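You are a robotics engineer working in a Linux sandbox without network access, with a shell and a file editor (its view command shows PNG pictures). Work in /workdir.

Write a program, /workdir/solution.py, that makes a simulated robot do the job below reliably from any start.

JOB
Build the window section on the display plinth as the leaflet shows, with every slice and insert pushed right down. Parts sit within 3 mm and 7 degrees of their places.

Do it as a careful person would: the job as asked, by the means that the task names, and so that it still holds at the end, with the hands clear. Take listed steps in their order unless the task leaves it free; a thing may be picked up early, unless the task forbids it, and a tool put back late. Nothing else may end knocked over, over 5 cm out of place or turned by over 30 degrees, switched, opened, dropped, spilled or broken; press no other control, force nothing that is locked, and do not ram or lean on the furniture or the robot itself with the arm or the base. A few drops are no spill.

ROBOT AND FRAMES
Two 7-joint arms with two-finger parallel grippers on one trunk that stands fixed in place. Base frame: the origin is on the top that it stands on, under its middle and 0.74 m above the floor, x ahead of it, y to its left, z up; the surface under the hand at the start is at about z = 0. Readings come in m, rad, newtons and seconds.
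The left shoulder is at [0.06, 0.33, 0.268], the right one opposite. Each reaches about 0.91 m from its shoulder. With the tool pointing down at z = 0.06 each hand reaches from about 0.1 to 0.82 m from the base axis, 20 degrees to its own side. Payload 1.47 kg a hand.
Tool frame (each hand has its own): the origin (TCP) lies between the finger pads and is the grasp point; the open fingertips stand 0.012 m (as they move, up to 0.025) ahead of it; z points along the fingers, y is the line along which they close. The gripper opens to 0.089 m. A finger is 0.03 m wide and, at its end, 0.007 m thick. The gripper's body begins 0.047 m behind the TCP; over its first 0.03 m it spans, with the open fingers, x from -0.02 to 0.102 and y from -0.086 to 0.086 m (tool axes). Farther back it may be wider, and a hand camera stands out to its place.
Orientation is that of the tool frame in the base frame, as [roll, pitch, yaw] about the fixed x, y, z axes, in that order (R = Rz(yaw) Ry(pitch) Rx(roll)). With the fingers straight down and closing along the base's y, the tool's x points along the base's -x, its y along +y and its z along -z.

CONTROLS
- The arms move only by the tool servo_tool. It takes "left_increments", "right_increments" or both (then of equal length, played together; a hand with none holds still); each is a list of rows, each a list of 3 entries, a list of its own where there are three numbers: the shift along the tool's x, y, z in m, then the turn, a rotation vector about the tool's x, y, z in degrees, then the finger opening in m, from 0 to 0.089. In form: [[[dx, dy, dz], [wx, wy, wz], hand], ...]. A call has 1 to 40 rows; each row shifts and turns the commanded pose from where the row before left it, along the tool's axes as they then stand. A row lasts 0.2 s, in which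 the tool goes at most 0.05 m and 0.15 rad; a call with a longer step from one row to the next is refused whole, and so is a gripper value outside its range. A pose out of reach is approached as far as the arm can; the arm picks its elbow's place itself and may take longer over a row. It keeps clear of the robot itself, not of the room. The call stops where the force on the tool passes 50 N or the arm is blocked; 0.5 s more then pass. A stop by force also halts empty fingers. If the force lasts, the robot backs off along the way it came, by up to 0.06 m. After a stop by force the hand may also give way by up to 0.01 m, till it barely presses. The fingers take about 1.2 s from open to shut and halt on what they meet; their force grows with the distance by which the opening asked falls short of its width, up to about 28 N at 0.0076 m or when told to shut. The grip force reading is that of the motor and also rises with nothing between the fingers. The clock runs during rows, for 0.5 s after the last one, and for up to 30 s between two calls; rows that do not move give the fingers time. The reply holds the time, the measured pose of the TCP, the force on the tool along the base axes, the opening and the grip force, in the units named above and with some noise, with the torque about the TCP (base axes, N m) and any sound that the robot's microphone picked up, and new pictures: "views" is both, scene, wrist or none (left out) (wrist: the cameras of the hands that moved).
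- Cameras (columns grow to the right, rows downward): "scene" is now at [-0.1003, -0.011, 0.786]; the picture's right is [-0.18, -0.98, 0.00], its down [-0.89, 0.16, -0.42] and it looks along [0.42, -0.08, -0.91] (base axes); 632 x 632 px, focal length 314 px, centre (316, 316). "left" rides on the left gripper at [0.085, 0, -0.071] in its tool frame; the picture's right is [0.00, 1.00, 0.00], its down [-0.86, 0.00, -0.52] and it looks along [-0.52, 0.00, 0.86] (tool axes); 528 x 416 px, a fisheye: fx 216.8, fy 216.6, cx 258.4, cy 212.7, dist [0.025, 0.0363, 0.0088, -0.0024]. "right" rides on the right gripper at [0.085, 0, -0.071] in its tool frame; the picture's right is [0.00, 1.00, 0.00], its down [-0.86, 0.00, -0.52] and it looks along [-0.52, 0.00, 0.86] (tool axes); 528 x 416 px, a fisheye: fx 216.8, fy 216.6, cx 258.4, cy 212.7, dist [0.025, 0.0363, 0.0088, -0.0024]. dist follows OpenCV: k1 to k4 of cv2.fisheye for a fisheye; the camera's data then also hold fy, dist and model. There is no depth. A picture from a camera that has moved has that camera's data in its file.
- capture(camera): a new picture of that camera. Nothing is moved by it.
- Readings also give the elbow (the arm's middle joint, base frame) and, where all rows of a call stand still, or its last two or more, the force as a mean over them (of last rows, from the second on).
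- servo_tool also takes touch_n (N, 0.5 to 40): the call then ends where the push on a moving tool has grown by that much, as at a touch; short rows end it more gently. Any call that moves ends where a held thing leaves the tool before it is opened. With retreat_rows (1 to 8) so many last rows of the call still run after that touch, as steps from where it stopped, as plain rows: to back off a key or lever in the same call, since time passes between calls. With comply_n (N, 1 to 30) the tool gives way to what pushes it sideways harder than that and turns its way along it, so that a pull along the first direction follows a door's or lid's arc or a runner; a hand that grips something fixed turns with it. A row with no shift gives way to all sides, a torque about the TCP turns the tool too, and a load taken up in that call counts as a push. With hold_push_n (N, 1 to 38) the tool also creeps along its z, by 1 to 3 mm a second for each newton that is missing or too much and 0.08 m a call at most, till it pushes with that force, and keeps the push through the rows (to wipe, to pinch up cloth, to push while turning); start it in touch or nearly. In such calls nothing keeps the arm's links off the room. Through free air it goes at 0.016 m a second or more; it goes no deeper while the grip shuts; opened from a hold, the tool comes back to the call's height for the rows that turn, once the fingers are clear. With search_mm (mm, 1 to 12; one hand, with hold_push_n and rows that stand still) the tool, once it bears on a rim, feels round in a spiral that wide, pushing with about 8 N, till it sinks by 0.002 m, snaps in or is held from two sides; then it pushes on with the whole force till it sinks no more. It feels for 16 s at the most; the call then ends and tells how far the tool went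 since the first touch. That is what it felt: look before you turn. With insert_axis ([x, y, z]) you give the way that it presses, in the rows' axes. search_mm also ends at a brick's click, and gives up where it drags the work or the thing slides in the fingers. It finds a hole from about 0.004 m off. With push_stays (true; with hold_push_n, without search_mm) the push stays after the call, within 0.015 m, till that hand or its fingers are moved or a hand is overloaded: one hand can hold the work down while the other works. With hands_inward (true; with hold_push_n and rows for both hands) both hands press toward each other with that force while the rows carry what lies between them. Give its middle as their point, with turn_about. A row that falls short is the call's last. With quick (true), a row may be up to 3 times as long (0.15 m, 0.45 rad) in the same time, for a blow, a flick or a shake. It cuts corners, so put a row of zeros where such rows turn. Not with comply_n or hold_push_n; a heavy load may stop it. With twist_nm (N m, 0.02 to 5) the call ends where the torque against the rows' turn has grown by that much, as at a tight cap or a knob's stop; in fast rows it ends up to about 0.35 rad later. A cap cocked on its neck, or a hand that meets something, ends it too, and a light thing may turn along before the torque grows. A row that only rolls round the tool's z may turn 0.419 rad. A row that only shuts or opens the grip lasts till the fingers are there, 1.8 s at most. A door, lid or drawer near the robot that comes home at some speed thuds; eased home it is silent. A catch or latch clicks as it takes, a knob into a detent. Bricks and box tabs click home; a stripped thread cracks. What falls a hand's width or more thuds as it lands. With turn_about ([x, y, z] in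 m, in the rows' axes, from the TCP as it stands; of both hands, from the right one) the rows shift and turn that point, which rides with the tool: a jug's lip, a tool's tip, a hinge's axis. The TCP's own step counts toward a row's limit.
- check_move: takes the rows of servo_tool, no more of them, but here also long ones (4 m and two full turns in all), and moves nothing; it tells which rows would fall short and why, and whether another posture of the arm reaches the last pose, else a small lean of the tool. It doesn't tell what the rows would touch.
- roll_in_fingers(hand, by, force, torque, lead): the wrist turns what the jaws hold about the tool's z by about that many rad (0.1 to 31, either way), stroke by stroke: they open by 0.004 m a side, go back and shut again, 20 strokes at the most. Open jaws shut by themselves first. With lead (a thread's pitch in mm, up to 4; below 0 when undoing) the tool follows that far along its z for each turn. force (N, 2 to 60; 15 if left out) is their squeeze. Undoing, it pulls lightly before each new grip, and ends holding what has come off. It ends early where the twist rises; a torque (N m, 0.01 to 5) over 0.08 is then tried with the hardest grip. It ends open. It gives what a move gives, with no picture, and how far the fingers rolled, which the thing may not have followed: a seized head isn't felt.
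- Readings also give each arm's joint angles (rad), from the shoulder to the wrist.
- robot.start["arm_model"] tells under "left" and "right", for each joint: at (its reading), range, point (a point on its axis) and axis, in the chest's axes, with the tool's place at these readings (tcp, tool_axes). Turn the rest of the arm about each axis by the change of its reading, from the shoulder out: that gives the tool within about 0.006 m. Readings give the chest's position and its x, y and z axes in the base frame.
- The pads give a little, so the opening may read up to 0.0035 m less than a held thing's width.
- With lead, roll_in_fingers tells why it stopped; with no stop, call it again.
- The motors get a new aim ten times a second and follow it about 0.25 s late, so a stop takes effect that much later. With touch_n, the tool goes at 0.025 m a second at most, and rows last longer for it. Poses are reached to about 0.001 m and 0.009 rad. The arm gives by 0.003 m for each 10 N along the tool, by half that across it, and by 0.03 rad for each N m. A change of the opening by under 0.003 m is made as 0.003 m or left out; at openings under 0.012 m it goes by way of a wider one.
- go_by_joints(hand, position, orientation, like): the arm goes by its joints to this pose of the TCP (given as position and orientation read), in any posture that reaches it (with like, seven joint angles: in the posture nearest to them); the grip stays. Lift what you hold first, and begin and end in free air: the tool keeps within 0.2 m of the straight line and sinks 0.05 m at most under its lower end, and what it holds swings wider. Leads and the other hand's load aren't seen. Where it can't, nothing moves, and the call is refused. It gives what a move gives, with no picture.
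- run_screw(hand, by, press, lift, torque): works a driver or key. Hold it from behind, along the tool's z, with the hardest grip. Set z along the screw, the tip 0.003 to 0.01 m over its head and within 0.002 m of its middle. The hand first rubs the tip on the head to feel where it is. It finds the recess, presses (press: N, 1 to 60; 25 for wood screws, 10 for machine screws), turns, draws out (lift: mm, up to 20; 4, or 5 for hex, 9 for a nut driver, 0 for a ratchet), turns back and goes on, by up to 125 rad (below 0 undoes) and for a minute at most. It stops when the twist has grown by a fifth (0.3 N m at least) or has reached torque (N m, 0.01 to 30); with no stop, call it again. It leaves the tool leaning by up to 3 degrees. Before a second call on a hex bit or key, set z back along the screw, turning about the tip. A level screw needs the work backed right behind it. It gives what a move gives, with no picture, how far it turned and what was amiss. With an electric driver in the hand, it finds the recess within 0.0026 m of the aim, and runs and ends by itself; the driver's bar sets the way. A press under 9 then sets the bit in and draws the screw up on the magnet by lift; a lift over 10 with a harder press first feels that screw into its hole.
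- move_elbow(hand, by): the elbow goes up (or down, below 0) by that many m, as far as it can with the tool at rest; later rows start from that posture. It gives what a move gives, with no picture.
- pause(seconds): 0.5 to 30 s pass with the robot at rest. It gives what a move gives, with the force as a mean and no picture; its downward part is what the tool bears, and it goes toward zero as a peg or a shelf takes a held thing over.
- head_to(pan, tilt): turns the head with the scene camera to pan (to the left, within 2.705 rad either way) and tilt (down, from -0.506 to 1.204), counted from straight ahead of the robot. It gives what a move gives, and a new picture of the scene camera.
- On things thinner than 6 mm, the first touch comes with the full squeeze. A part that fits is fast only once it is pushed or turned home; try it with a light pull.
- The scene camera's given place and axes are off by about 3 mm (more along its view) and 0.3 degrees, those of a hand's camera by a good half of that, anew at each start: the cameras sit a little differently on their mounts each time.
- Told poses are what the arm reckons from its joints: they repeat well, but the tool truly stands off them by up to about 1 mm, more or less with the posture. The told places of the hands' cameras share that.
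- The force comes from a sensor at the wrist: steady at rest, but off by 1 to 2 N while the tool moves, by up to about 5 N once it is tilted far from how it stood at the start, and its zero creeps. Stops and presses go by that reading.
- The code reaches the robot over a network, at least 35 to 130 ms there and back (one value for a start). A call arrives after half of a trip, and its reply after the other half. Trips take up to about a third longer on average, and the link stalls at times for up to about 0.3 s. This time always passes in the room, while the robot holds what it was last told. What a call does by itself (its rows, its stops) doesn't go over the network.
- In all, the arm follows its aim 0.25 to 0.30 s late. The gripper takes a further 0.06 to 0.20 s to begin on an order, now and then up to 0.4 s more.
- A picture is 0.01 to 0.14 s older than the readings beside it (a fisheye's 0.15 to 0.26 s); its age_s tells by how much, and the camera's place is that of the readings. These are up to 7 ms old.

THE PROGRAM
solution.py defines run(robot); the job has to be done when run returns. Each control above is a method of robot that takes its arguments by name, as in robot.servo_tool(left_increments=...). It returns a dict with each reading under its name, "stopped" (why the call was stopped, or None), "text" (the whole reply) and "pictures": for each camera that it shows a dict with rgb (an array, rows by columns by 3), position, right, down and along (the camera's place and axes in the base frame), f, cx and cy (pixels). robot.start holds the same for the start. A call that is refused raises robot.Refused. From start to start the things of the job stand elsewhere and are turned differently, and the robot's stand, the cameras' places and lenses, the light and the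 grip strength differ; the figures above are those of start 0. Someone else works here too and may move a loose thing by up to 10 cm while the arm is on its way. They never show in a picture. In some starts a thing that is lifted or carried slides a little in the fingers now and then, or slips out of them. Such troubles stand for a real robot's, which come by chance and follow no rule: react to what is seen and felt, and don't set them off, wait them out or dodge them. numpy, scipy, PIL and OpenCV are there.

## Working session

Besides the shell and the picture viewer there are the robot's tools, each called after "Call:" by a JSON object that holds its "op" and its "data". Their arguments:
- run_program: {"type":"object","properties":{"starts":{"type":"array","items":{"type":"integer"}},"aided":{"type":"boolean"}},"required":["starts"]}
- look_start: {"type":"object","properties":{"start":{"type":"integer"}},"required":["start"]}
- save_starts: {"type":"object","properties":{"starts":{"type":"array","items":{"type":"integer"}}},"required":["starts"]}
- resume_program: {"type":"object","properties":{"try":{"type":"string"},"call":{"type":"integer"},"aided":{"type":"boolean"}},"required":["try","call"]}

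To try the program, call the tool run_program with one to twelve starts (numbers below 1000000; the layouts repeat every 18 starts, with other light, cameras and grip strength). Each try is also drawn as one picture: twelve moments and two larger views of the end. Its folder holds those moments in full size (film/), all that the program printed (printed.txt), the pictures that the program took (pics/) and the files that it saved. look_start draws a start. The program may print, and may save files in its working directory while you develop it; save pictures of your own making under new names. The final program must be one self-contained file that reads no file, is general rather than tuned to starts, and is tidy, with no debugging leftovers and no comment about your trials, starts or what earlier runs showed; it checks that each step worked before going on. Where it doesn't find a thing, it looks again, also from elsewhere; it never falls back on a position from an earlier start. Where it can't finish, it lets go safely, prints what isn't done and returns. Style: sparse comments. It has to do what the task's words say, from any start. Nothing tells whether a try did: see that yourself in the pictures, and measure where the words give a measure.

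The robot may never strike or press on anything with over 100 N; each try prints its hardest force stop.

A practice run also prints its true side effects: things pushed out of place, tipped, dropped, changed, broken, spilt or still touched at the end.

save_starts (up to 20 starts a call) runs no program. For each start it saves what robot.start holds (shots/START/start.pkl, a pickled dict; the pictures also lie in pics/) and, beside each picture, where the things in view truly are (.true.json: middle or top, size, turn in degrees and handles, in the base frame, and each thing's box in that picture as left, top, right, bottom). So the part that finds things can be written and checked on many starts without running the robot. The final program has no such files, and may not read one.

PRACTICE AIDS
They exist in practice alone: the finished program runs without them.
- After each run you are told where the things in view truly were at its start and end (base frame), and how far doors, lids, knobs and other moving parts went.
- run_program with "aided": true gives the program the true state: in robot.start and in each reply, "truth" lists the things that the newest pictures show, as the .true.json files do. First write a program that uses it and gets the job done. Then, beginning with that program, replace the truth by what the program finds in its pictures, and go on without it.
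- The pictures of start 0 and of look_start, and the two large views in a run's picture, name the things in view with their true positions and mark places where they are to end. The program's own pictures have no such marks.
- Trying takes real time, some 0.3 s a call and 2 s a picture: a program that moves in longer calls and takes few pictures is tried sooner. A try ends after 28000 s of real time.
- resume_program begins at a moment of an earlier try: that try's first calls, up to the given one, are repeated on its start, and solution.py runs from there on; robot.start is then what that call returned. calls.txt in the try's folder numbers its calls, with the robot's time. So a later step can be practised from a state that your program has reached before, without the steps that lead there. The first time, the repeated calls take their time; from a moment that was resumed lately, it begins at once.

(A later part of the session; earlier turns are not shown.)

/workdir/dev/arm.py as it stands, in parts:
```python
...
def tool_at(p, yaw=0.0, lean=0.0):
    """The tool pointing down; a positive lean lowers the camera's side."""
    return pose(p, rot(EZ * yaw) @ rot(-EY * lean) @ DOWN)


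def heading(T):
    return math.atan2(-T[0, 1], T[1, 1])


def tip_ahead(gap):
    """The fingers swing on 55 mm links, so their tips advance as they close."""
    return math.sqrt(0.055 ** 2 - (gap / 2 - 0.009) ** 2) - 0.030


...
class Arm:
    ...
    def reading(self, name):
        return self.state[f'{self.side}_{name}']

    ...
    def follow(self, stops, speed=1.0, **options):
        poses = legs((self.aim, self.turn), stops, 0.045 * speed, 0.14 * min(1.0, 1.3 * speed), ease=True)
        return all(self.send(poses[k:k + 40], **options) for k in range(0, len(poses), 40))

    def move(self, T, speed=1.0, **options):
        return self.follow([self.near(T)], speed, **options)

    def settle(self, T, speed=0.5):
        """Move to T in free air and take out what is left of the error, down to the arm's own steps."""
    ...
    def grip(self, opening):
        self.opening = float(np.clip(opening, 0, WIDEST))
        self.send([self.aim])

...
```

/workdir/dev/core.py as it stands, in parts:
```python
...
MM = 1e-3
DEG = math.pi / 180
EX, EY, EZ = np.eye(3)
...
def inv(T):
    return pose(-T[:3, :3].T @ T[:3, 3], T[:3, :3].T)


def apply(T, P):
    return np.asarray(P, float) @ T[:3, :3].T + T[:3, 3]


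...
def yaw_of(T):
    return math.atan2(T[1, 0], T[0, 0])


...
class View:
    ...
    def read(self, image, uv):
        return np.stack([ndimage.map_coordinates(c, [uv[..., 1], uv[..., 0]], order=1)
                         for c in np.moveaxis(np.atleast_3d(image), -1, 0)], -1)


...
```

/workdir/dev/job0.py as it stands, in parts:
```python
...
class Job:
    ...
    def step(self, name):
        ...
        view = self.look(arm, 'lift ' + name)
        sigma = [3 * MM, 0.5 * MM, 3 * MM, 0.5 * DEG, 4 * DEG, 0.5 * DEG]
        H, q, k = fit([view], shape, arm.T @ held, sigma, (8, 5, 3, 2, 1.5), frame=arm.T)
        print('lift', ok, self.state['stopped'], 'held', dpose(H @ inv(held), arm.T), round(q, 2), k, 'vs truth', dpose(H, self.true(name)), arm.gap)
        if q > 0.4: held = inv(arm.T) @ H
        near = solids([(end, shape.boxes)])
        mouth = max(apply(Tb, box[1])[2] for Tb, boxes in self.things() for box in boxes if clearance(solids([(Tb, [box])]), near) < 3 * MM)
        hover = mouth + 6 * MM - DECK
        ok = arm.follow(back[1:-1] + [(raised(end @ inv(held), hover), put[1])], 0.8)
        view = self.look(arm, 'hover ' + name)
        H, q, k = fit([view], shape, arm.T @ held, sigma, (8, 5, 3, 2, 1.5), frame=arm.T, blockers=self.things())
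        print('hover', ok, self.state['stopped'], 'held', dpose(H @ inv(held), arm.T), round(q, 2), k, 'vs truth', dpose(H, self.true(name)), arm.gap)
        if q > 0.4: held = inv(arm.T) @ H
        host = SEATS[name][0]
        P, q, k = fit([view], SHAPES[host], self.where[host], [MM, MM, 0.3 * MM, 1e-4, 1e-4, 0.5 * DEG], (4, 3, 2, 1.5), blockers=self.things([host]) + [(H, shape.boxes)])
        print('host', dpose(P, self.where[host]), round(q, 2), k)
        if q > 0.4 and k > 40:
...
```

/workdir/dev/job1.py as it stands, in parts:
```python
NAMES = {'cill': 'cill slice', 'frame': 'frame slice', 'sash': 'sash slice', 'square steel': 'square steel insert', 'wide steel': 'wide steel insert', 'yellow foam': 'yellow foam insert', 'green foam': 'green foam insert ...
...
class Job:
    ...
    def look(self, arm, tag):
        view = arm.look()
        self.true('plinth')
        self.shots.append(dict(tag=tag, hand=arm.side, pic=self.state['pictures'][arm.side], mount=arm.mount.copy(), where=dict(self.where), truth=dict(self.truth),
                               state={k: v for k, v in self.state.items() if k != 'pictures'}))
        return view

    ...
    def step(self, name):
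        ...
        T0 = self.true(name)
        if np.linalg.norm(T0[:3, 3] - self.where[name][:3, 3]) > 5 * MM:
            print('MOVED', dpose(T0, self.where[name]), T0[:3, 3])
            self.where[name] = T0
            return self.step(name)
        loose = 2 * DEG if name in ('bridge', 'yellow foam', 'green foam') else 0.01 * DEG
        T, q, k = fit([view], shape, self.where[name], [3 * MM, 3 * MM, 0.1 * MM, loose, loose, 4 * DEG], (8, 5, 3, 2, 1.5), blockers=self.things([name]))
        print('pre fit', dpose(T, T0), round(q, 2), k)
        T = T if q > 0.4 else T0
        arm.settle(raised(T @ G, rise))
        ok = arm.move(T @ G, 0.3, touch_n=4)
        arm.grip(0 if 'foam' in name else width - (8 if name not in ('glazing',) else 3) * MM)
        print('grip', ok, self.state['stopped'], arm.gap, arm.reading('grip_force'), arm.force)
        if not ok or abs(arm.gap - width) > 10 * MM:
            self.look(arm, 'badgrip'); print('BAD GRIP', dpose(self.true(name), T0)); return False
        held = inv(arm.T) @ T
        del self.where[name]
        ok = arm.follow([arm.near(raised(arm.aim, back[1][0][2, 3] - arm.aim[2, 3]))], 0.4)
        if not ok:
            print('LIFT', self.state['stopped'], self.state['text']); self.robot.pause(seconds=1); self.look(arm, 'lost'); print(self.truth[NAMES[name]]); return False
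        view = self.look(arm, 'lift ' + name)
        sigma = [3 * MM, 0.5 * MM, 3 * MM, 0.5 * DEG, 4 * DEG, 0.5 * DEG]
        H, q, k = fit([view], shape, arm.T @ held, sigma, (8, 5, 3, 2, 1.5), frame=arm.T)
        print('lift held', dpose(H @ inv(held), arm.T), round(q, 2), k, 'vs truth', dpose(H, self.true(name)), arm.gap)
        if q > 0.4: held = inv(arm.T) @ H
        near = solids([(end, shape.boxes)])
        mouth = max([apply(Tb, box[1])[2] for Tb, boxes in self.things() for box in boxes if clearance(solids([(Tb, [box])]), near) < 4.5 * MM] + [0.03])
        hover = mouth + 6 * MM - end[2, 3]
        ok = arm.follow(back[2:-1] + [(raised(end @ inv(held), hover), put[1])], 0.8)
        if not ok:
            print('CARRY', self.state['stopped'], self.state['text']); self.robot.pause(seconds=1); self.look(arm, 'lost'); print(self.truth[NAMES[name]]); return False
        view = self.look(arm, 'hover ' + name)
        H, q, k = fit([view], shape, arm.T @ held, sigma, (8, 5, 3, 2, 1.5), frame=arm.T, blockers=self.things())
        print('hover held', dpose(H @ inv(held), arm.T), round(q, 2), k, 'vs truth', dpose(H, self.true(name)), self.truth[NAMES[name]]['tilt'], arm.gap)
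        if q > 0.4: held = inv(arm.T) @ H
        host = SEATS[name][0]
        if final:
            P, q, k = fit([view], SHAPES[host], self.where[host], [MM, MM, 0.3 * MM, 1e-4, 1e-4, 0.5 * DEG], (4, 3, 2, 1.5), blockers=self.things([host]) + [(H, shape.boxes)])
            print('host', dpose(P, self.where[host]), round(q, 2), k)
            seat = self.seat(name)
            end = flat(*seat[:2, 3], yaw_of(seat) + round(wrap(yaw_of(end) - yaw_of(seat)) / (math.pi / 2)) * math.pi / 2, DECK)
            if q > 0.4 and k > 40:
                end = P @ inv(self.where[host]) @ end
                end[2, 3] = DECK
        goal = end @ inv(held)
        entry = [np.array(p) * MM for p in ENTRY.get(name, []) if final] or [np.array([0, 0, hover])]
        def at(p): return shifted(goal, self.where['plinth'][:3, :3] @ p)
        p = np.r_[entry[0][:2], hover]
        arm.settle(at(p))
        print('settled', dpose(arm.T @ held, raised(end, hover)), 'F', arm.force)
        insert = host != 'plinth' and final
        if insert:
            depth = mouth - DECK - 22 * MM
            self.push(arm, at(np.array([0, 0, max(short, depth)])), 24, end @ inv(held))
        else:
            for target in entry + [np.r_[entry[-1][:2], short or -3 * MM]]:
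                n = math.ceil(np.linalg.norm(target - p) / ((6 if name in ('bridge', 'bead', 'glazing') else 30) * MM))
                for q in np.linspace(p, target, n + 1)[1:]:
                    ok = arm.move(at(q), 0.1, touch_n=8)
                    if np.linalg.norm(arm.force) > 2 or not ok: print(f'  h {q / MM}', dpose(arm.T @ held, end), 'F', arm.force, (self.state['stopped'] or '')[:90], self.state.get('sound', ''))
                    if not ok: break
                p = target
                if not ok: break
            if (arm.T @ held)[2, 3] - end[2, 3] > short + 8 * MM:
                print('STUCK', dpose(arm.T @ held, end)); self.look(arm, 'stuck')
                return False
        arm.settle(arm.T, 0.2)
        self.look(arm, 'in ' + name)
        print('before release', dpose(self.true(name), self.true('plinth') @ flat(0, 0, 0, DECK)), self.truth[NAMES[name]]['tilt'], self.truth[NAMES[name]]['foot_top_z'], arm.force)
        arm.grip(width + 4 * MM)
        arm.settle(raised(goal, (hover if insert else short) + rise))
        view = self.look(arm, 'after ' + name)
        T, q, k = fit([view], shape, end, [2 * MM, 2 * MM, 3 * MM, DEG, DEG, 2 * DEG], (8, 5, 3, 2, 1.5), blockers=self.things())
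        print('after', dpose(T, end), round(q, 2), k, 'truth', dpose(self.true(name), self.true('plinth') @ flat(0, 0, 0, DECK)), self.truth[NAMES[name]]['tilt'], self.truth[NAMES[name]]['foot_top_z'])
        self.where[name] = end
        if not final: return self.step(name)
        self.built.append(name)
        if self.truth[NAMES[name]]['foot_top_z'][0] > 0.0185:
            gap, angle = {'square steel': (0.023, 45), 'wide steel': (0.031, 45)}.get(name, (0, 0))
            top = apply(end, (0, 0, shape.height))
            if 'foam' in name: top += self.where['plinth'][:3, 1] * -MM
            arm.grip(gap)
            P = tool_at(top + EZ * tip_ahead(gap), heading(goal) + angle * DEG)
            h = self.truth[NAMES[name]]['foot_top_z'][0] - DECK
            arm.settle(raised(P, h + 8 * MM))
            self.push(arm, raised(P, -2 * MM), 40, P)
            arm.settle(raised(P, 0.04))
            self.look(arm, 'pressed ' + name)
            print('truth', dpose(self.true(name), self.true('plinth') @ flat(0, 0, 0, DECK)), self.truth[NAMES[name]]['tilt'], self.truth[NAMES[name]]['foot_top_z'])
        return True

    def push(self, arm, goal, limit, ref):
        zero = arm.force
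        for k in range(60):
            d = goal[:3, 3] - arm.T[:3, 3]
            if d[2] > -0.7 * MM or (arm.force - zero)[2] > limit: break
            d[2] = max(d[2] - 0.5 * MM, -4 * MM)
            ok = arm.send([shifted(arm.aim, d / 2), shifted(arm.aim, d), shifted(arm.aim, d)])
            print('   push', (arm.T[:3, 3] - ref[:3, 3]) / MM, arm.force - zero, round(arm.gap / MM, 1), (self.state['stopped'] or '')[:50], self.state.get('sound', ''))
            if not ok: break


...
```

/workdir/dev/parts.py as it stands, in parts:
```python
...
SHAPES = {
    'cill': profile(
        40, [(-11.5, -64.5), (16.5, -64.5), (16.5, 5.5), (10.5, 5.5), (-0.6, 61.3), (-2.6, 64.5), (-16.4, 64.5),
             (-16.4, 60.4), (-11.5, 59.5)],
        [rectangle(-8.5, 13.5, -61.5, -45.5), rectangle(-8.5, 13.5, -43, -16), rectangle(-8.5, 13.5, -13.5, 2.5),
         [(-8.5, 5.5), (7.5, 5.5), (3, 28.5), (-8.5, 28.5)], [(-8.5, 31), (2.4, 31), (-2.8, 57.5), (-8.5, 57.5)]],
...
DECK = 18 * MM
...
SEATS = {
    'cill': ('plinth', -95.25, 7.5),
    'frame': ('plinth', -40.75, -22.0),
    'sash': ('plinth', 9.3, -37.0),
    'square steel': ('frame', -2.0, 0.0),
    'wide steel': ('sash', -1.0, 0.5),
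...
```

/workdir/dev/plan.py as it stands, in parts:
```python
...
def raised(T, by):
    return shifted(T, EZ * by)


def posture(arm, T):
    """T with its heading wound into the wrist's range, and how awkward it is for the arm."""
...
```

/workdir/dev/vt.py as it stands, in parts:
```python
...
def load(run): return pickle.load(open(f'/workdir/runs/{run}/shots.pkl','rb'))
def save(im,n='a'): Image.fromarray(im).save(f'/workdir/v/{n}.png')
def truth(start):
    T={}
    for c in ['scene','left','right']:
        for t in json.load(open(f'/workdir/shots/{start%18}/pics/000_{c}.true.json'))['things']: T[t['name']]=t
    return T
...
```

```bash
cd /workdir; ls runs/023_start3 | head -30; grep -n "" runs/023_start3/printed.txt | cut -c1-190 | sed -n 18,125p
```

```text
calls.txt
film
film.png
pics
printed.txt
shots.pkl
snap_cill_37_53.8.pkl
snap_frame_57_84.3.pkl
snap_glazing_277_393.3.pkl
snap_greenfoam_250_356.8.pkl
snap_sash_83_126.1.pkl
snap_squaresteel_111_164.9.pkl
snap_widesteel_166_239.6.pkl
snap_yellowfoam_224_320.1.pkl
solution.py
18:host [0. 0. 0. 0. 0. 0.] 0.0 0
19:settled [ 3.17  0.32 -0.23  0.37  0.37  0.18] F [ 0.3 -0.3 -0.9]
20:  h [ 0.  0. -3.] [-0.33  1.   -0.83  0.19  0.37  0.29] F [-0.7 -0.4  5. ]  
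21:before release [-42. -21.  -0.   0.   0.   0.] 0 [0.018, 0.068] [ 0.5 -0.6  0.6]
22:after [-0.78  0.66 -0.42  0.17  0.18  0.11] 0.82 496 truth [-41. -21.  -0.   0.   0.   0.] 0 [0.018, 0.068]
23:--- sash: 2 checks left cost 0.03 lean 0 w 0.068 yaw 124->90 short 0 final True t 130.3
24:pre fit [-0.47 -0.62 -0.04  0.    0.   -0.07] 0.8 567
25:grip True None 0.0681 21.9 [ 0.3 -0.1 -0.1]
26:lift held [-0.23 -0.23  0.02  0.08  0.13 -0.14] 0.68 545 vs truth [-0.35 -0.71  0.23  0.08 -0.13  0.08] 0.0681
27:hover held [ 0.3   0.46 -0.29  0.08  0.23 -0.  ] 0.67 544 vs truth [ 0.52 -0.43 -0.1   0.28 -0.24 -0.13] 0 0.0681
28:host [ 0.1   0.3   0.06 -0.   -0.   -0.01] 0.65 185
29:settled [-0.65 -3.67  0.05 -0.25  0.27 -0.26] F [-0.1 -0.1 -0.9]
30:  h [ 0.  0. -3.] [-0.04 -0.65  0.51 -0.02 -0.24 -0.26] F [-0.5  0.1  4.2]  
31:before release [  8. -37.  -0.   0.   0.   0.] 0 [0.018, 0.078] [ 1.7 -3.9 -1.4]
32:after [-0.28 -0.32  0.21  0.07 -0.22 -0.38] 0.77 567 truth [  8. -37.  -0.   0.   0.   0.] 0 [0.018, 0.078]
33:--- square steel: 2 checks right cost 0.01 lean 0 w 0.031 yaw -190->-180 short 0 final True t 169.8
34:pre fit [-0.07  0.1  -0.03  0.   -0.    0.82] 0.66 233
35:grip True None 0.0307 22.0 [-0.3  0.3  0.9]
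36:lift held [-1.52 -0.    1.83  0.15  0.91  0.  ] 0.8 172 vs truth [-1.08  0.03 -1.56  0.15 -0.85 -0.19] 0.0307
37:hover held [ 1.74 -0.05 -1.7  -0.09 -0.17 -0.03] 0.67 196 vs truth [ 0.24 -0.03 -0.05 -0.04 -0.28  0.41] 0 0.0307
38:host [-0.34  0.69 -0.09  0.   -0.    0.03] 0.72 396
39:settled [ 0.49  0.35  0.75 -0.05 -0.28  0.31] F [ 0.1 -0.1 -0.9]
40:   push [ 0.01 -0.79 52.45] [0.3 0.3 0.2] 30.7  
41:   push [ 0.11  0.41 47.85] [-0.1  0.   0.2] 30.7  
42:   push [ 0.51  0.51 46.65] [-2.  -1.2  5.7] 30.7  
43:   push [ 0.81  0.51 46.55] [-3.  -1.2 13.4] 30.7  
44:   push [ 0.91  0.51 44.25] [-2.6 -0.7 15.7] 30.7  
45:   push [ 1.01  0.41 41.65] [-1.7 -1.7 18. ] 30.7  
46:   push [ 1.11  0.81 40.85] [-2.  -1.5 23.5] 30.7  
47:   push [ 1.31  0.41 36.85] [-1.1 -1.8 23.7] 30.7  
48:   push [ 0.91  0.41 33.65] [ 1.2 -1.  22.7] 30.7  
49:   push [ 0.21  0.01 29.15] [ 1.4 -0.6 23. ] 30.7  
50:   push [-0.09  0.01 28.15] [ 1.8 -0.1 22.7] 30.7  
51:before release [-44. -21.  30.   0.   0.  90.] 0 [0.048, 0.122] [-2.5  0.4  1.3]
52:after [ 3.43  0.19  9.89 -0.01  0.76 -0.92] 0.25 172 truth [-44. -21.  30.   0.   0.  90.] 0 [0.048, 0.122]
53:   push [ 0.16  0.38 33.86] [-0.1 -0.1 -0.3] 22.4  
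54:   push [ 0.56 -0.42 30.46] [0.5 0.1 1.3] 22.9  
55:   push [ 0.46  0.08 30.16] [-0.8 -3.1  8.3] 22.9  
56:   push [ 1.26  0.98 29.86] [-2.1 -3.  16.1] 23.1  
57:   push [ 1.06  1.68 27.96] [-1.3  0.7 18. ] 23.7  
58:   push [ 0.26  0.88 25.66] [-3.4 -0.5 21.8] 20.0  
59:   push [-0.04  0.18 21.46] [-2.9  1.  21.9] 20.0  
60:   push [ 0.46  0.08 17.76] [-3.1  0.6 22.3] 20.0  
61:   push [-0.44  0.18 14.06] [-2.8  0.7 22. ] 20.0  
62:   push [ 0.26 -0.22  9.66] [-3.4  0.5 22.6] 20.0  
63:   push [ 0.26 -0.22  6.56] [-2.5  0.7 22.4] 20.0  
64:   push [0.06 0.08 2.06] [-2.2  0.8 21.9] 20.0  
65:   push [-0.04  0.08  0.06] [-3.8 -0.7 26.7] 20.3  
66:   push [ 0.06  0.08 -0.14] [-6.6 -2.8 34.1] 20.8  
67:   push [ 0.06  0.08 -0.14] [-8.9 -4.3 39. ] 21.3  
68:   push [ 0.16  0.18 -0.24] [-10.6  -5.8  43.8] 21.6  
69:truth [-43. -21.  -0.   0.   0.  90.] 0 [0.018, 0.092]
70:--- wide steel: 2 checks left cost 0.08 lean 0 w 0.032 yaw 181->90 short 0 final True t 243.2
71:pre fit [-0.36 -1.04 -0.04 -0.    0.   -0.25] 0.52 272
72:grip True None 0.032 22.1 [0.2 0.1 0.2]
73:lift held [-1.74 -0.33  1.51  0.1   0.86 -0.16] 0.72 230 vs truth [ 0.14 -0.33 -1.04 -0.1   0.75 -0.09] 0.032
74:hover held [-5.65  0.79  6.52  0.41  5.74  0.2 ] 0.4 243 vs truth [-21.59   0.41 -13.77  -0.2    5.28  -0.04] 48 0.032
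75:host [ 0.89 -0.14  0.01  0.   -0.   -0.05] 0.79 349
76:settled [-0.28  1.68 -0.42  0.36 -0.29  0.13] F [ 0.5 -0.8 -1.4]
77:   push [-0.02 -1.14 64.27] [-0.5 -1.9  4.2] 32.0  
78:   push [ 0.18 -1.84 63.27] [-0.2 -3.9  8. ] 32.0  
79:   push [-0.22 -1.34 63.17] [-0.4 -6.6 12.8] 32.0  
80:   push [-0.42 -1.34 61.57] [-1.  -8.7 16.5] 32.0  
81:   push [-0.82 -1.74 60.57] [ -1.8 -10.8  19.2] 32.0  
82:   push [-0.62 -1.04 56.37] [ -2.3 -13.6  18.9] 32.0  
83:   push [-0.42 -0.74 52.77] [ -2.1 -14.6  18.4] 32.0  
84:   push [ 0.08  0.46 48.17] [ -2.  -14.4  18. ] 32.0  
85:   push [ 0.28  0.16 43.67] [ -2.2 -14.7  17. ] 32.0  
86:   push [ 0.18  0.36 38.87] [ -0.8 -14.6  15.4] 32.0  
87:   push [ 0.38  0.26 36.57] [ -0.7 -13.6  14.5] 32.0  
88:before release [ -2. -36.  65.   0.   0. 180.] 62 [0.083, 0.159] [-0.5 -1.8  0. ]
89:after [ -1.69  -0.6   12.87  -1.59  -0.2  -11.91] 0.19 186 truth [ 23. -39.  60.   0.   0.   9.] 90 [0.078, 0.119]
90:   push [ 0.31  0.74 63.29] [-0.3  0.1  0.1] 31.2  
91:   push [-0.49 -0.76 59.29] [ 0.  -0.3  0.2] 31.2  
92:   push [-0.49 -0.16 55.59] [-0.1 -0.3 -0.1] 31.2  
93:   push [ 0.71 -0.16 51.39] [ 0.1 -0.1  0.1] 31.2  
94:   push [-0.39  0.54 47.19] [-0.1  0.  -0.1] 31.2  
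95:   push [-0.29  0.44 43.59] [-0.4 -0.1  0. ] 31.2  
96:   push [-0.09 -0.66 39.19] [ 0.   0.1 -0.3] 31.2  
97:   push [-0.39  0.24 35.99] [-0.1 -0.2  0.1] 31.2  
98:   push [ 1.21  0.14 31.59] [-0.4 -0.1 -0.2] 31.2  
99:   push [-0.89  0.14 27.19] [ 0.  -0.1  0. ] 31.2  
100:   push [ 0.41 -0.16 23.99] [0.  0.1 0.2] 31.2  
101:   push [-0.29 -0.26 19.29] [-0.1  0.1 -0.1] 31.2  
102:   push [ 0.71 -0.36 17.19] [ 0.3 -0.5  3.2] 31.7  
103:   push [ 0.51 -0.46 17.09] [0.4 1.6 9.6] 32.0  
104:   push [-0.69 -1.36 16.69] [-0.5  1.6 14.4] 31.7  
105:   push [-0.59 -1.06 16.69] [-0.4  0.7 21.6] 31.2  
106:   push [-0.19 -0.86 16.89] [-1.6  2.4 28.2] 28.9  
107:   push [-0.19 -0.86 16.39] [-1.6  3.  34.2] 31.2  
108:   push [-1.49 -2.16 13.99] [-3.1 -1.4 32.9] 37.2  
109:   push [-1.09 -1.86 14.29] [-5.  -2.8 39.2] 35.1  
110:   push [-0.99 -1.66 14.09] [-6.7 -2.6 43.8] 35.9  
111:truth [ 16. -36.  60.   0.   0. -43.] 90 [0.078, 0.119]
112:--- yellow foam: 2 checks right cost 0.73 lean 0 w 0.012 yaw -184->-90 short 26 final True t 325.1
113:pre fit [-4.66  2.24  0.01  1.36  0.29 -0.48] 0.44 155
114:grip True None 0.0075 27.9 [-0.3  0.1  2.7]
115:lift held [-10.43  -0.37  -2.74   0.48 -11.62  -0.03] 0.67 87 vs truth [-29.94   1.1    4.96   1.71  11.93   0.7 ] 0.0075
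116:hover held [-0.86 -0.4   3.24  0.06 -1.13 -0.07] 0.72 55 vs truth [-24.68   1.13   0.07  -0.12   1.02   0.15] 12 0.0075
117:host [ 0.51 -0.09  0.05 -0.    0.    0.11] 0.1 252
118:settled [-0.09 -0.8  -0.13 -0.12  0.05  0.2 ] F [-0.5 -0.1  1. ]
119:   push [-0.41 -0.02 53.36] [0.4 0.2 2.2] 7.5  
120:   push [ 0.49  1.58 52.66] [-2.2 -0.2  9.7] 7.5  
121:   push [ 0.99  0.88 52.36] [-4.3  1.1 16.3] 7.5  
122:   push [ 1.19  1.38 52.06] [-3.5  1.2 22.5] 7.5  
123:   push [ 1.29  1.08 51.96] [-4.8  2.3 27.1] 7.5  
124:before release [-77. -46.  53.   0.   0. 180.] 15 [0.071, 0.15] [-0.5 -1.2  1.6]
125:after [ 0.07  2.29  0.32 -0.65  0.03 -0.66] 0.05 91 truth [-307.  -73.  -18.    0.    0.  -83.] 90 [0.0, 0.013]
```

```bash
cd /workdir/dev; cat > show.py <<'E'
import sys,vt,numpy as np,cv2
run=sys.argv[1]; S=vt.load(run)
keys=sys.argv[2].split(',')
sel=[s for s in S if any(k in s['tag'] for k in keys)]
ims=[]
for s in sel[:12]:
    im=s['pic']['rgb'][20:380,60:460].copy(); cv2.putText(im,s['tag'],(3,14),0,0.5,(255,0,255),1); ims.append(im)
while len(ims)%4: ims.append(0*ims[0])
vt.save(np.vstack([np.hstack(ims[i:i+4]) for i in range(0,len(ims),4)]))
print([s['tag'] for s in sel])
E
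python3 show.py 023_start3 "pre wide,lift wide,hover wide,in wide,pre yellow,lift yellow,hover yellow,in yellow,pre green,lift green,hover green,in green"; sed -n 166,186p ../runs/023_start3/calls.txt
```

```text
['pre wide steel', 'lift wide steel', 'hover wide steel', 'in wide steel', 'pre yellow foam', 'lift yellow foam', 'hover yellow foam', 'in yellow foam', 'pre green foam', 'lift green foam', 'hover green foam', 'in green foam']
166 239.6 s servo_tool
167 239.9 s check_move
168 243.2 s servo_tool
169 243.3 s check_move
170 243.5 s check_move
171 247.5 s servo_tool
172 248.4 s servo_tool
173 249.3 s servo_tool
174 251.3 s servo_tool
175 253.3 s servo_tool
176 255.8 s servo_tool
177 256.6 s servo_tool
178 260.3 s servo_tool
179 261.2 s servo_tool
180 262.1 s servo_tool
181 263.0 s servo_tool
182 263.9 s servo_tool
183 265.1 s servo_tool
184 266.4 s servo_tool
185 267.7 s servo_tool
186 268.9 s servo_tool
```

View /workdir/v/a.png

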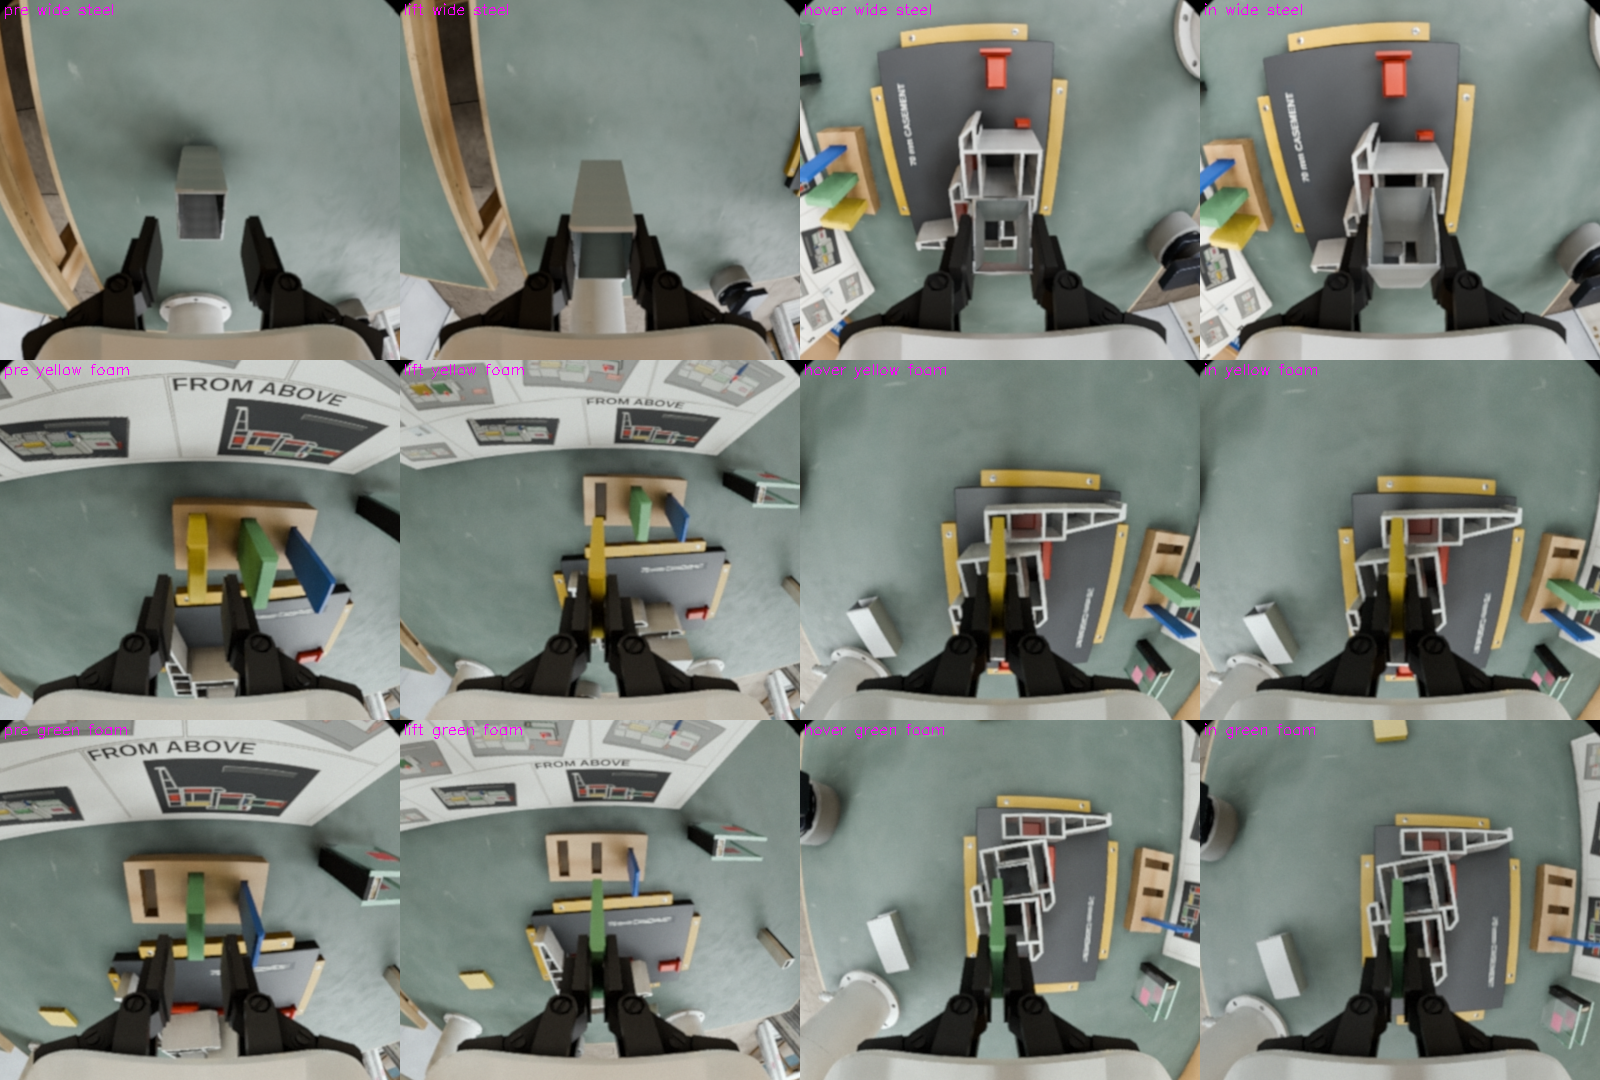

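```bash
cd /workdir/dev; python3 - <<'E'
s=open('job1.py').read()
s=s.replace("back[2:-1] + [(raised(end @ inv(held), hover)","back[1:-1] + [(raised(end @ inv(held), hover)")
s=s.replace("if q > 0.4: held = inv(arm.T) @ H","if q > 0.4 and 'foam' not in name and name != 'bridge': held = inv(arm.T) @ H")
s=s.replace("T = T if q > 0.4 else T0\n","T = T if q > 0.4 and 'foam' not in name and name != 'bridge' else T0\n")
s=s.replace("arm.force - zero, round(arm.gap","arm.force - zero, np.array(arm.reading('torque')) * 1e3, round(arm.gap")
s=s.replace("""        arm.settle(arm.T, 0.2)
        self.look(arm, 'in ' + name)""","""        arm.settle(arm.T, 0.2)
        self.look(arm, 'in ' + name)
        if self.truth[NAMES[name]]['foot_top_z'][0] > mouth - 2 * MM: print('NOT IN', self.truth[NAMES[name]]); return False""")
open('job1.py','w').write(s)
E
cat > mk1.sh <<'E'
cd /workdir/dev; cat core.py parts.py vision.py arm.py plan.py job1.py > ../solution.py; python3 -c "compile(open('../solution.py').read(),'s','exec')"
E
sh mk1.sh
```

```text
(no output)
```

Call:
{"op": "resume_program", "data": {"try": "023_start3", "call": 166, "aided": true}}

```text
start 3: the program ran to its end; ended at 584 s after 264 calls; force stops 0; side effects: none; picture: runs/024_start3/film.png
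truly, at the start (base frame, m): cill slice middle [0.297, 0.078, 0.02], turned -57.0 degrees; frame slice middle [0.285, -0.384, 0.025], turned 80.0 degrees; sash slice middle [0.388, 0.241, 0.03], turned -56.0 degrees; bead slice middle [0.358, -0.453, 0.045], turned -91.0 degrees; glazing slice middle [0.555, -0.292, 0.038], turned -90.0 degrees; square steel insert middle [0.433, -0.504, 0.037], turned -10.0 degrees; wide steel insert middle [0.339, 0.328, 0.042], turned -179.0 degrees; yellow foam insert middle [0.534, -0.091, 0.04], turned -4.0 degrees; green foam insert middle [0.531, -0.133, 0.045], turned -4.0 degrees; blue glazing bridge middle [0.528, -0.172, 0.052], turned -94.0 degrees; display plinth middle [0.36, -0.15, 0.016], turned -90.0 degrees; insert holder middle [0.531, -0.133, 0.011], turned -94.0 degrees; leaflet middle [0.698, -0.039, 0.133], turned -94.0 degrees
truly, at the end (base frame, m): cill slice middle [0.368, -0.054, 0.038], turned -90.0 degrees; frame slice middle [0.339, -0.11, 0.045], turned -90.0 degrees; sash slice middle [0.323, -0.158, 0.049], turned -91.0 degrees; bead slice middle [0.3, -0.192, 0.063], turned -89.0 degrees; glazing slice middle [0.326, -0.224, 0.056], turned -90.0 degrees; square steel insert middle [0.34, -0.108, 0.057], turned 0.0 degrees; wide steel insert middle [0.323, -0.158, 0.061], turned 89.0 degrees; yellow foam insert middle [0.314, -0.1, 0.053], turned 90.0 degrees; green foam insert middle [0.299, -0.157, 0.058], turned 89.0 degrees; blue glazing bridge middle [0.327, -0.184, 0.065], turned -90.0 degrees
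0.   0. 180.] 2 [0.018, 0.098]
--- glazing: 2 checks right cost 0.00 lean 0 w 0.028 yaw -90->-90 short 0 final True t 450.5
pre fit [-0.51 -0.86  0.02  0.    0.   -0.49] 0.58 321
grip True None 0.0281 16.7 [-0.2 -0.3  0.9]
lift held [ 0.15 -0.04  0.19  0.14 -0.07  0.09] 0.49 296 vs truth [-0.37 -1.1  -0.57 -0.14 -0.12  0.42] 0.0281
hover held [-0.08  0.19  0.03 -0.7  -0.04  0.01] 0.52 277 vs truth [ 0.05  0.07 -0.11  0.56  0.13 -0.13] 0 0.0281
host [0. 0. 0. 0. 0. 0.] 0.0 0
settled [-2.04 -2.74  0.09  0.03  0.13 -0.2 ] F [ 0.2 -0.4 -0.8]
  h [-1.5  0.   5. ] [-2.04  0.37  5.79  0.33  0.13 -0.09] F [ 2.2 -0.4 -0.2]  
  h [0.3 0.  1. ] [-0.24  0.22  2.09  0.44  0.13 -0.2 ] F [ 2.6 -0.4  0.1]  
  h [ 0.3  0.  -3. ] [-0.38  0.27 -0.01  0.26  0.01 -0.2 ] F [-0.4  0.3  4.4]  
before release [ 73. -34.   1.   0.   0.   0.] 0 [0.019, 0.094] [ 1.3 -0.3 -0.9]
after [ 0.09 -0.96 -0.42  0.07 -0.53  0.18] 0.69 224 truth [ 73. -34.  -0.   0.   0.   0.] 0 [0.018, 0.093]
--- bridge: 2 checks right cost 0.08 lean 0 w 0.028 yaw -94->-90 short 7 final True t 492.6
pre fit [ 7.57 -1.4  -0.01 -0.33 -7.    0.63] 0.75 152
grip True None 0.0281 21.2 [0.2 0.1 0.6]
lift held [ 0.95 -0.72  3.91  0.17 -2.61  0.1 ] 0.91 140 vs truth [ 3.57 -0.42 -3.91 -0.16 -2.61 -0.1 ] 0.0281
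hover held [-0.62 -0.97  3.79  0.12 -1.14 -0.01] 0.78 138 vs truth [ 2.45 -0.97 -3.38 -0.23 -1.15  0.85] 3 0.0281
host [0. 0. 0. 0. 0. 0.] 0.0 0
settled [-0.22 -0.07  0.5  -0.11 -0.   -0.23] F [0.1 0.  0.4]
before release [ 35. -33.   8.   0.   0.   0.] 2 [0.026, 0.12] [0.1 0.1 0.4]
after [-0.97  0.09 -4.78  0.03 -0.44 -0.15] 0.81 31 truth [ 34. -33.  -0.   0.   0.   0.] 2 [0.018, 0.112]
--- bead: 2 checks right cost 0.71 lean -15 w 0.02 yaw -181->-180 short 11 final True t 533.1
pre fit [-0.16  0.12 -0.    0.   -0.    1.2 ] 0.81 73
grip True None 0.0203 21.6 [ 0.  -0.1  1. ]
lift held [ 0.41 -0.15 -0.16  0.08  1.01 -0.13] 0.54 62 vs truth [-0.11  1.16  0.64  1.01  0.05 -0.65] 0.0203
hover held [ 0.26 -0.16  0.12  0.05  0.28 -0.09] 0.51 62 vs truth [-0.27  1.39  1.04  0.26  0.19 -0.75] 1 0.0203
host [ 0.03 -0.18  0.    0.   -0.   -0.02] 0.41 13
settled [ 2.63 -1.63 -0.26  0.26  0.19  0.18] F [-0.3 -0.1  0.5]
before release [ 45. -60.  10.   0.   0.   1.] 1 [0.028, 0.119] [0.  0.4 1.2]
after [-0.25  0.16  1.35  0.01 -0.11  0.83] 0.79 73 truth [ 42. -60.  -0.   0.   0.   1.] 0 [0.018, 0.108]



 built ['cill', 'frame', 'sash', 'square steel', 'wide steel', 'yellow foam', 'green foam', 'glazing', 'bridge', 'bead']
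```

```bash
cd /workdir; cut -c1-190 runs/024_start3/printed.txt | sed -n 1,110p
```

```text
--- wide steel: 2 checks left cost 0.08 lean 0 w 0.032 yaw 181->90 short 0 final True t 243.2
pre fit [-0.55 -0.95 -0.05  0.   -0.   -0.57] 0.51 272
grip True None 0.032 22.1 [ 0.  -0.3 -0.1]
lift held [-1.47  0.25  1.28  0.26  0.58 -0.33] 0.73 228 vs truth [ 0.03 -0.62 -0.81 -0.2   0.58 -0.25] 0.032
hover held [ 0.82  0.77 -0.8  -0.17  0.1   0.19] 0.64 249 vs truth [-0.77  1.43 -0.11  0.37  0.51  0.16] 1 0.032
host [-0.72 -0.19  0.05  0.   -0.    0.24] 0.78 378
settled [-0.29 -0.21 -0.11  0.19  0.28  0.06] F [ 0.2  0.  -1.7]
   push [ 0.51  0.15 61.59] [-0.3 -0.2  0.1] [ 30. -20.   0.] 32.0  
   push [-0.49  0.05 58.09] [ 0.4 -0.1  0.4] [-20. -10. -10.] 32.0  
   push [ 0.41 -0.35 56.09] [-1.2  0.9  5.2] [80. 30. 10.] 32.0  
   push [ 0.41 -0.35 56.09] [-0.3  1.5 11.3] [210.  50.   0.] 32.0  
   push [-0.09 -1.15 54.49] [ 0.4  2.  14.9] [210. -50.  10.] 32.0  
   push [-0.09 -0.75 51.79] [-0.2  1.5 16.1] [110.   0. -40.] 32.0  
   push [-0.09 -0.65 50.19] [ 0.3  1.3 20. ] [ 30.  50. -10.] 32.0  
   push [-0.29 -0.55 46.99] [ 0.3  0.  20.5] [ 20. -40. -30.] 32.0  
   push [ 0.21 -0.45 43.29] [-0.2 -0.6 20.7] [-30.   0.   0.] 32.0  
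   push [ 0.11 -0.25 39.69] [-0.2 -0.5 20.3] [30.  0. 10.] 32.0  
   push [ 0.11 -0.15 36.99] [-0.4  0.  20.5] [-60. -20. -10.] 32.0  
before release [  8. -37.  38.   0.   0. 180.] 0 [0.056, 0.14] [0.8 0.1 0.1]
after [-7.83 -2.27 14.09 -1.57 -1.18  0.81] 0.32 272 truth [  8. -37.  38.   0.   0. 180.] 0 [0.056, 0.14]
   push [-0.93  0.23 41.39] [-0.4  0.   0.5] [  0. -30.   0.] 31.2  
   push [ 0.37 -0.07 37.79] [ 0.  -0.2  0.6] [-10.  10. -10.] 31.2  
   push [ 0.27 -0.27 37.69] [0.8 2.2 7.3] [ 90. -20.   0.] 31.7  
   push [ 0.07 -0.77 37.69] [ 0.7  2.1 13.2] [ 220. -130.    0.] 31.7  
   push [ 0.77 -0.47 36.19] [ 0.3  3.4 18.2] [110. -20. -30.] 30.4  
   push [ 0.47 -0.27 33.99] [ 1.6  3.5 19.6] [ 280. -120.  -50.] 26.8  
   push [-0.03 -0.37 30.39] [ 1.5  3.4 20.3] [ 330. -140.   60.] 28.3  
   push [-0.13 -0.37 26.99] [ 1.7  2.3 21.1] [ 270. -160.   20.] 28.3  
   push [-0.03 -0.17 22.79] [ 1.9  2.7 20.8] [ 240. -160.   20.] 28.3  
   push [-0.23  0.13 19.09] [ 1.7  2.2 20.8] [ 220. -140.   10.] 28.3  
   push [-0.13 -0.07 14.79] [ 1.4  2.  20.9] [ 220. -100.    0.] 28.3  
   push [ 0.07 -0.07 10.29] [ 1.   1.6 19.9] [ 240. -100.  -10.] 28.3  
   push [-0.13 -0.07  6.59] [ 1.3  2.5 20.6] [ 230. -130.   30.] 28.3  
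   push [-0.03 -0.17  2.69] [ 1.6  2.3 20.1] [220. -80.  10.] 28.3  
   push [ 0.27 -0.57  0.09] [ 0.   3.9 24.6] [290. -60.  30.] 28.9  
   push [ 0.17 -0.57  0.09] [ 1.4  2.8 27.2] [ 280. -110.    0.] 29.1  
   push [ 0.07 -0.77 -0.01] [ 0.9  4.9 32.6] [ 440. -140.   20.] 29.6  
   push [ 0.17 -0.57 -0.11] [ 1.3  4.1 35. ] [400. -80.  10.] 29.9  
   push [ 0.27 -0.37 -0.11] [ 1.6  3.8 38. ] [370. -20.   0.] 29.9  
   push [-1.23 -1.67 -7.91] [-2.  -5.6 24. ] [-260.  180.  -80.] 51.2  
truth [  7. -37.  -0.   0.   0. 179.] 0 [0.018, 0.102]
--- yellow foam: 2 checks right cost 0.73 lean 0 w 0.012 yaw -184->-90 short 26 final True t 324.1
pre fit [-4.97  0.89  0.    0.07  1.2   0.99] 0.43 155
grip True None 0.0075 27.5 [-0.2  0.1  0.5]
lift held [-10.11  -0.05  -3.38   0.07 -17.73  -0.  ] 0.64 45 vs truth [-32.57   1.08   6.95   0.06  17.73  -0.01] 0.0075
hover held [-2.57  0.05  4.32  0.27 -3.79  0.04] 0.41 97 vs truth [-7.74  0.85 -4.23  0.33  3.79  0.16] 0 0.0075
host [ 0.26 -0.13  0.15  0.    0.    0.27] 0.71 308
settled [-0.6  -0.53 -0.4   0.06 -0.   -0.26] F [0.2 0.1 0.4]
   push [-0.19  0.91 52.1 ] [ 0.  -0.3  0.3] [30. 20.  0.] 7.5  
   push [-0.29 -0.39 47.5 ] [ 0.1 -0.6  0. ] [  0.  40. -20.] 7.5  
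   push [ 0.31  0.11 47.4 ] [-1.5 -2.2  6.2] [-50. 140. -20.] 7.5  
   push [ 1.01  0.91 45.7 ] [-1.7 -1.5 10.3] [-110.  150.  -10.] 7.5  
   push [ 1.51  0.91 42.3 ] [-0.4 -1.1 11.4] [-10.  80.  10.] 7.5  
   push [ 1.11  0.81 42.3 ] [-0.3 -1.6 17.2] [-100.    0.  -10.] 7.5  
   push [ 0.61  0.51 38.8 ] [ 1.  -0.4 17.5] [ 40. -90.   0.] 7.5  
   push [-0.09  0.41 34.6 ] [ 1.2  0.  17.8] [-10. -70.   0.] 7.5  
   push [-0.39 -0.29 31.  ] [ 0.9  1.3 17.5] [ 80. -30.   0.] 7.5  
   push [-0.09 -0.19 27.  ] [-0.3  0.  17.8] [60.  0.  0.] 7.5  
before release [-51. -48.  27.   0.   0. 180.] 1 [0.045, 0.115] [ 0.4 -0.9  0.5]
after [ 0.54  0.19  1.44 -0.14  0.09 -2.07] 0.56 97 truth [-51. -47.  27.   0.   0. 180.] 1 [0.045, 0.115]
   push [ 0.08 -0.46 30.54] [0.1 0.1 0.4] [20. 20.  0.] 0.0  
   push [ 0.28 -0.26 27.24] [0.  0.3 0.7] [-20. -10.   0.] 0.0  
   push [ 0.78  0.64 27.24] [-1.  -2.5  8.1] [ 60. -30. -30.] 0.0  
   push [ 1.38  0.84 25.34] [-0.3 -1.7 10.9] [-80. -10. -30.] 0.0  
   push [ 1.08  1.24 24.44] [ 1.2 -1.9 16.2] [-170.  -30.  -20.] 0.0  
   push [ 0.68  0.84 21.04] [ 1.5  0.3 16.6] [ 90. -40. -20.] 0.0  
   push [ 0.08  0.54 17.44] [ 0.7  0.6 17.8] [ 30. -90. -30.] 0.0  
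   push [ 0.48  0.44 13.14] [ 0.4  0.5 17.6] [ 50. -60. -20.] 0.0  
   push [ 0.38  0.04 10.74] [ 0.9  1.8 18.5] [130. -50. -10.] 0.0  
   push [-0.02  0.14  6.24] [ 0.9  1.8 18.3] [110. -60. -30.] 0.0  
   push [-0.42  0.04  2.24] [ 0.7  2.2 18.7] [110. -90. -10.] 0.0  
   push [ 0.28  0.54 -0.06] [-1.4  1.8 23.4] [-30. -50. -70.] 0.0  
   push [0.38 0.64 0.34] [-2.4  1.8 26.6] [-110.   20.  -20.] 0.0  
   push [ 0.38 -0.06 -4.66] [ 0.6  2.9 21.4] [ 60.  10. -20.] 0.0  
truth [ -50.  -45.   -0.   -0.   -0. -179.] 3 [0.018, 0.089]
--- green foam: 2 checks right cost 0.71 lean 0 w 0.0115 yaw -184->-90 short 26 final True t 386.2
pre fit [-0.25  1.49  0.    0.8  -0.61 -0.67] 0.55 160
grip True None 0.0073 27.8 [0.3 0.  0.6]
lift held [-3.33  1.3   1.8  -0.32 -0.85  0.42] 0.35 105 vs truth [-3.75 -1.87 -2.09 -0.27  0.62 -0.42] 0.0073
hover held [ -4.08   0.39  11.33   0.51 -25.57   0.41] 0.41 86 vs truth [-39.97   0.01  -2.72   0.46  25.57  -0.53] 0 0.0073
host [-1.46 -0.14 -0.03  0.   -0.   -0.82] 0.6 390
settled [-0.11  0.21 -0.1  -0.07 -0.06  0.15] F [ 0.  -0.3  0.4]
   push [-0.52 -0.3  86.9 ] [ 0.3  0.2 -0.1] [ 20.  30. -10.] 7.3  
   push [ 0.78 -0.1  82.1 ] [ 0.1  0.2 -0.1] [ 10.  10. -10.] 7.3  
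   push [-0.42 -0.1  78.8 ] [ 0.4 -0.2  0.2] [70. 50.  0.] 7.3  
   push [-0.02  0.3  74.3 ] [0.3 0.1 0.2] [30. 40.  0.] 7.3  
   push [-0.02 -0.6  70.  ] [0.2 0.1 0. ] [ 20.  30. -10.] 7.3  
   push [ 0.28  0.3  66.4 ] [ 0.1 -0.1 -0.1] [ 50.  10. -10.] 7.3  
   push [ 0.18 -0.9  62.1 ] [0.1 0.2 0.2] [ 10.  10. -20.] 7.3  
before release [  7. -62.  62.   0.   0. 179.] 0 [0.08, 0.16] [ 0.  -0.2  0.7]
after [-1.4   0.38 -0.31  0.34 -0.41 -0.28] 0.59 82 truth [  7. -61.  55.   0.   0. 179.] 2 [0.073, 0.154]
   push [ 0.46  0.11 59.24] [ 0.   0.2 -0.2] [ 0. 50.  0.] 0.0  
   push [ 0.76  0.21 55.84] [0.2 0.1 2.2] [ 70.  50. -10.] 0.0  
   push [ 0.96  0.91 55.44] [0.1 1.1 8. ] [130.   0. -20.] 0.0  
   push [-0.24  1.11 53.64] [ 0.   1.  11.5] [120. -40. -20.] 0.0  
   push [ 0.96  0.31 51.14] [ 0.1  3.  13.2] [110.   0. -10.] 0.0  
   push [ 0.76  0.11 48.74] [ 0.3  1.5 16.9] [ 90. -20.   0.] 0.0  
   push [-0.04  0.11 45.24] [ 0.   1.3 16.8] [110. -70. -10.] 0.0  
   push [ 0.36  0.11 40.94] [ 0.   1.9 16.4] [ 90. -40. -10.] 0.0  
   push [ 0.16 -0.09 37.64] [ 0.   2.7 17.3] [210. -70.  10.] 0.0  
   push [ 0.06 -0.09 33.54] [ 0.3  2.8 17.1] [170. -20.   0.] 0.0  
   push [-0.64  0.21 28.54] [ 0.3  4.  15.4] [ 270. -130.   30.] 0.0  
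   push [ 0.36 -0.09 25.24] [ 0.2  2.7 17.3] [190. -70.  20.] 0.0  
   push [ 0.16 -0.09 21.54] [-0.4  3.3 17.7] [130. -60.   0.] 0.0  
   push [ 0.06  0.11 17.24] [-0.4  3.5 17. ] [140. -50.  20.] 0.0  
   push [-0.04  0.01 13.24] [-0.5  3.5 18. ] [ 90. -20.  20.] 0.0  
   push [-0.14  0.21  9.64] [-1.2  2.9 18.3] [100. -10.  20.] 0.0  
   push [-0.14  0.21  5.64] [-0.6  3.3 17.7] [ 90. -20.  10.] 0.0  
   push [-0.24  0.21  0.94] [-0.5  3.2 17.7] [ 90. -30.  30.] 0.0  
   push [ 0.06  0.01 -1.66] [-3.7  3.1 20. ] [100.  70.  50.] 0.0  
```

```bash
cd /workdir/dev; python3 - <<'E'
s=open('job1.py').read()
s=s.replace("depth = mouth - DECK - 22 * MM","depth = SHAPES[host].height - 24 * MM")
s=s.replace("> mouth - 2 * MM: print('NOT IN'","> DECK + (SHAPES[host].height - 2 * MM if insert else 0.014): print('NOT IN'")
a=s.index("            gap, angle = {'square steel'")
b=s.index("            self.look(arm, 'pressed ' + name)")
s=s[:a]+'''            gap = 0.014
            top = apply(end, (0, 0, shape.height))
            yaw = heading(goal) + 45 * DEG
            if 'foam' in name:
                top += self.where['plinth'][:3, 1] * -7.5 * MM
                yaw = yaw_of(self.where['plinth']) + math.pi / 2
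            P = min((posture(arm, tool_at(top + EZ * tip_ahead(gap), yaw + k * math.pi / (1 if 'foam' in name else 2))) for k in range(4)), key=lambda p: p[1] + 0.1 * abs(p[0][1] - arm.turn))[0]
            arm.opening = gap
            h = self.truth[NAMES[name]]['foot_top_z'][0] - DECK
            arm.follow([(raised(P[0], h + 30 * MM), P[1])])
            P = P[0]
            arm.settle(raised(P, h + 5 * MM))
            self.push(arm, raised(P, -2 * MM), 40, P)
            self.look(arm, 'pressing ' + name)
            print('loaded', self.truth[NAMES[name]], self.truth[NAMES[host]])
            arm.move(arm.T, 0.1)
            arm.settle(raised(P, 0.04))
'''+s[b:]
s=s.replace("""self.truth[NAMES[name]]['foot_top_z'])
        return True""","""self.truth[NAMES[name]]['foot_top_z'], self.truth[NAMES[host]]['foot_top_z'])
        return True""")
s=s.replace("""        sigma = [3 * MM, 0.5""","""        def inhand(): return apply(inv(arm.T), self.truth[NAMES[name]]['centre']) / MM - apply(inv(G), (0, 0, shape.height / 2)) / MM, self.truth[NAMES[name]]['tilt']
        print('INHAND lift', name, *inhand())
        sigma = [3 * MM, 0.5""")
s=s.replace("""        host = SEATS[name][0]
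""","""        print('INHAND hover', name, *inhand())
        host = SEATS[name][0]
""")
s=s.replace("arm.grip(0 if 'foam' in name else","arm.grip(0 if 'foam' in name or 'steel' in name else")
open('job1.py','w').write(s)
E
sh mk1.sh
```

```text
(no output)
```

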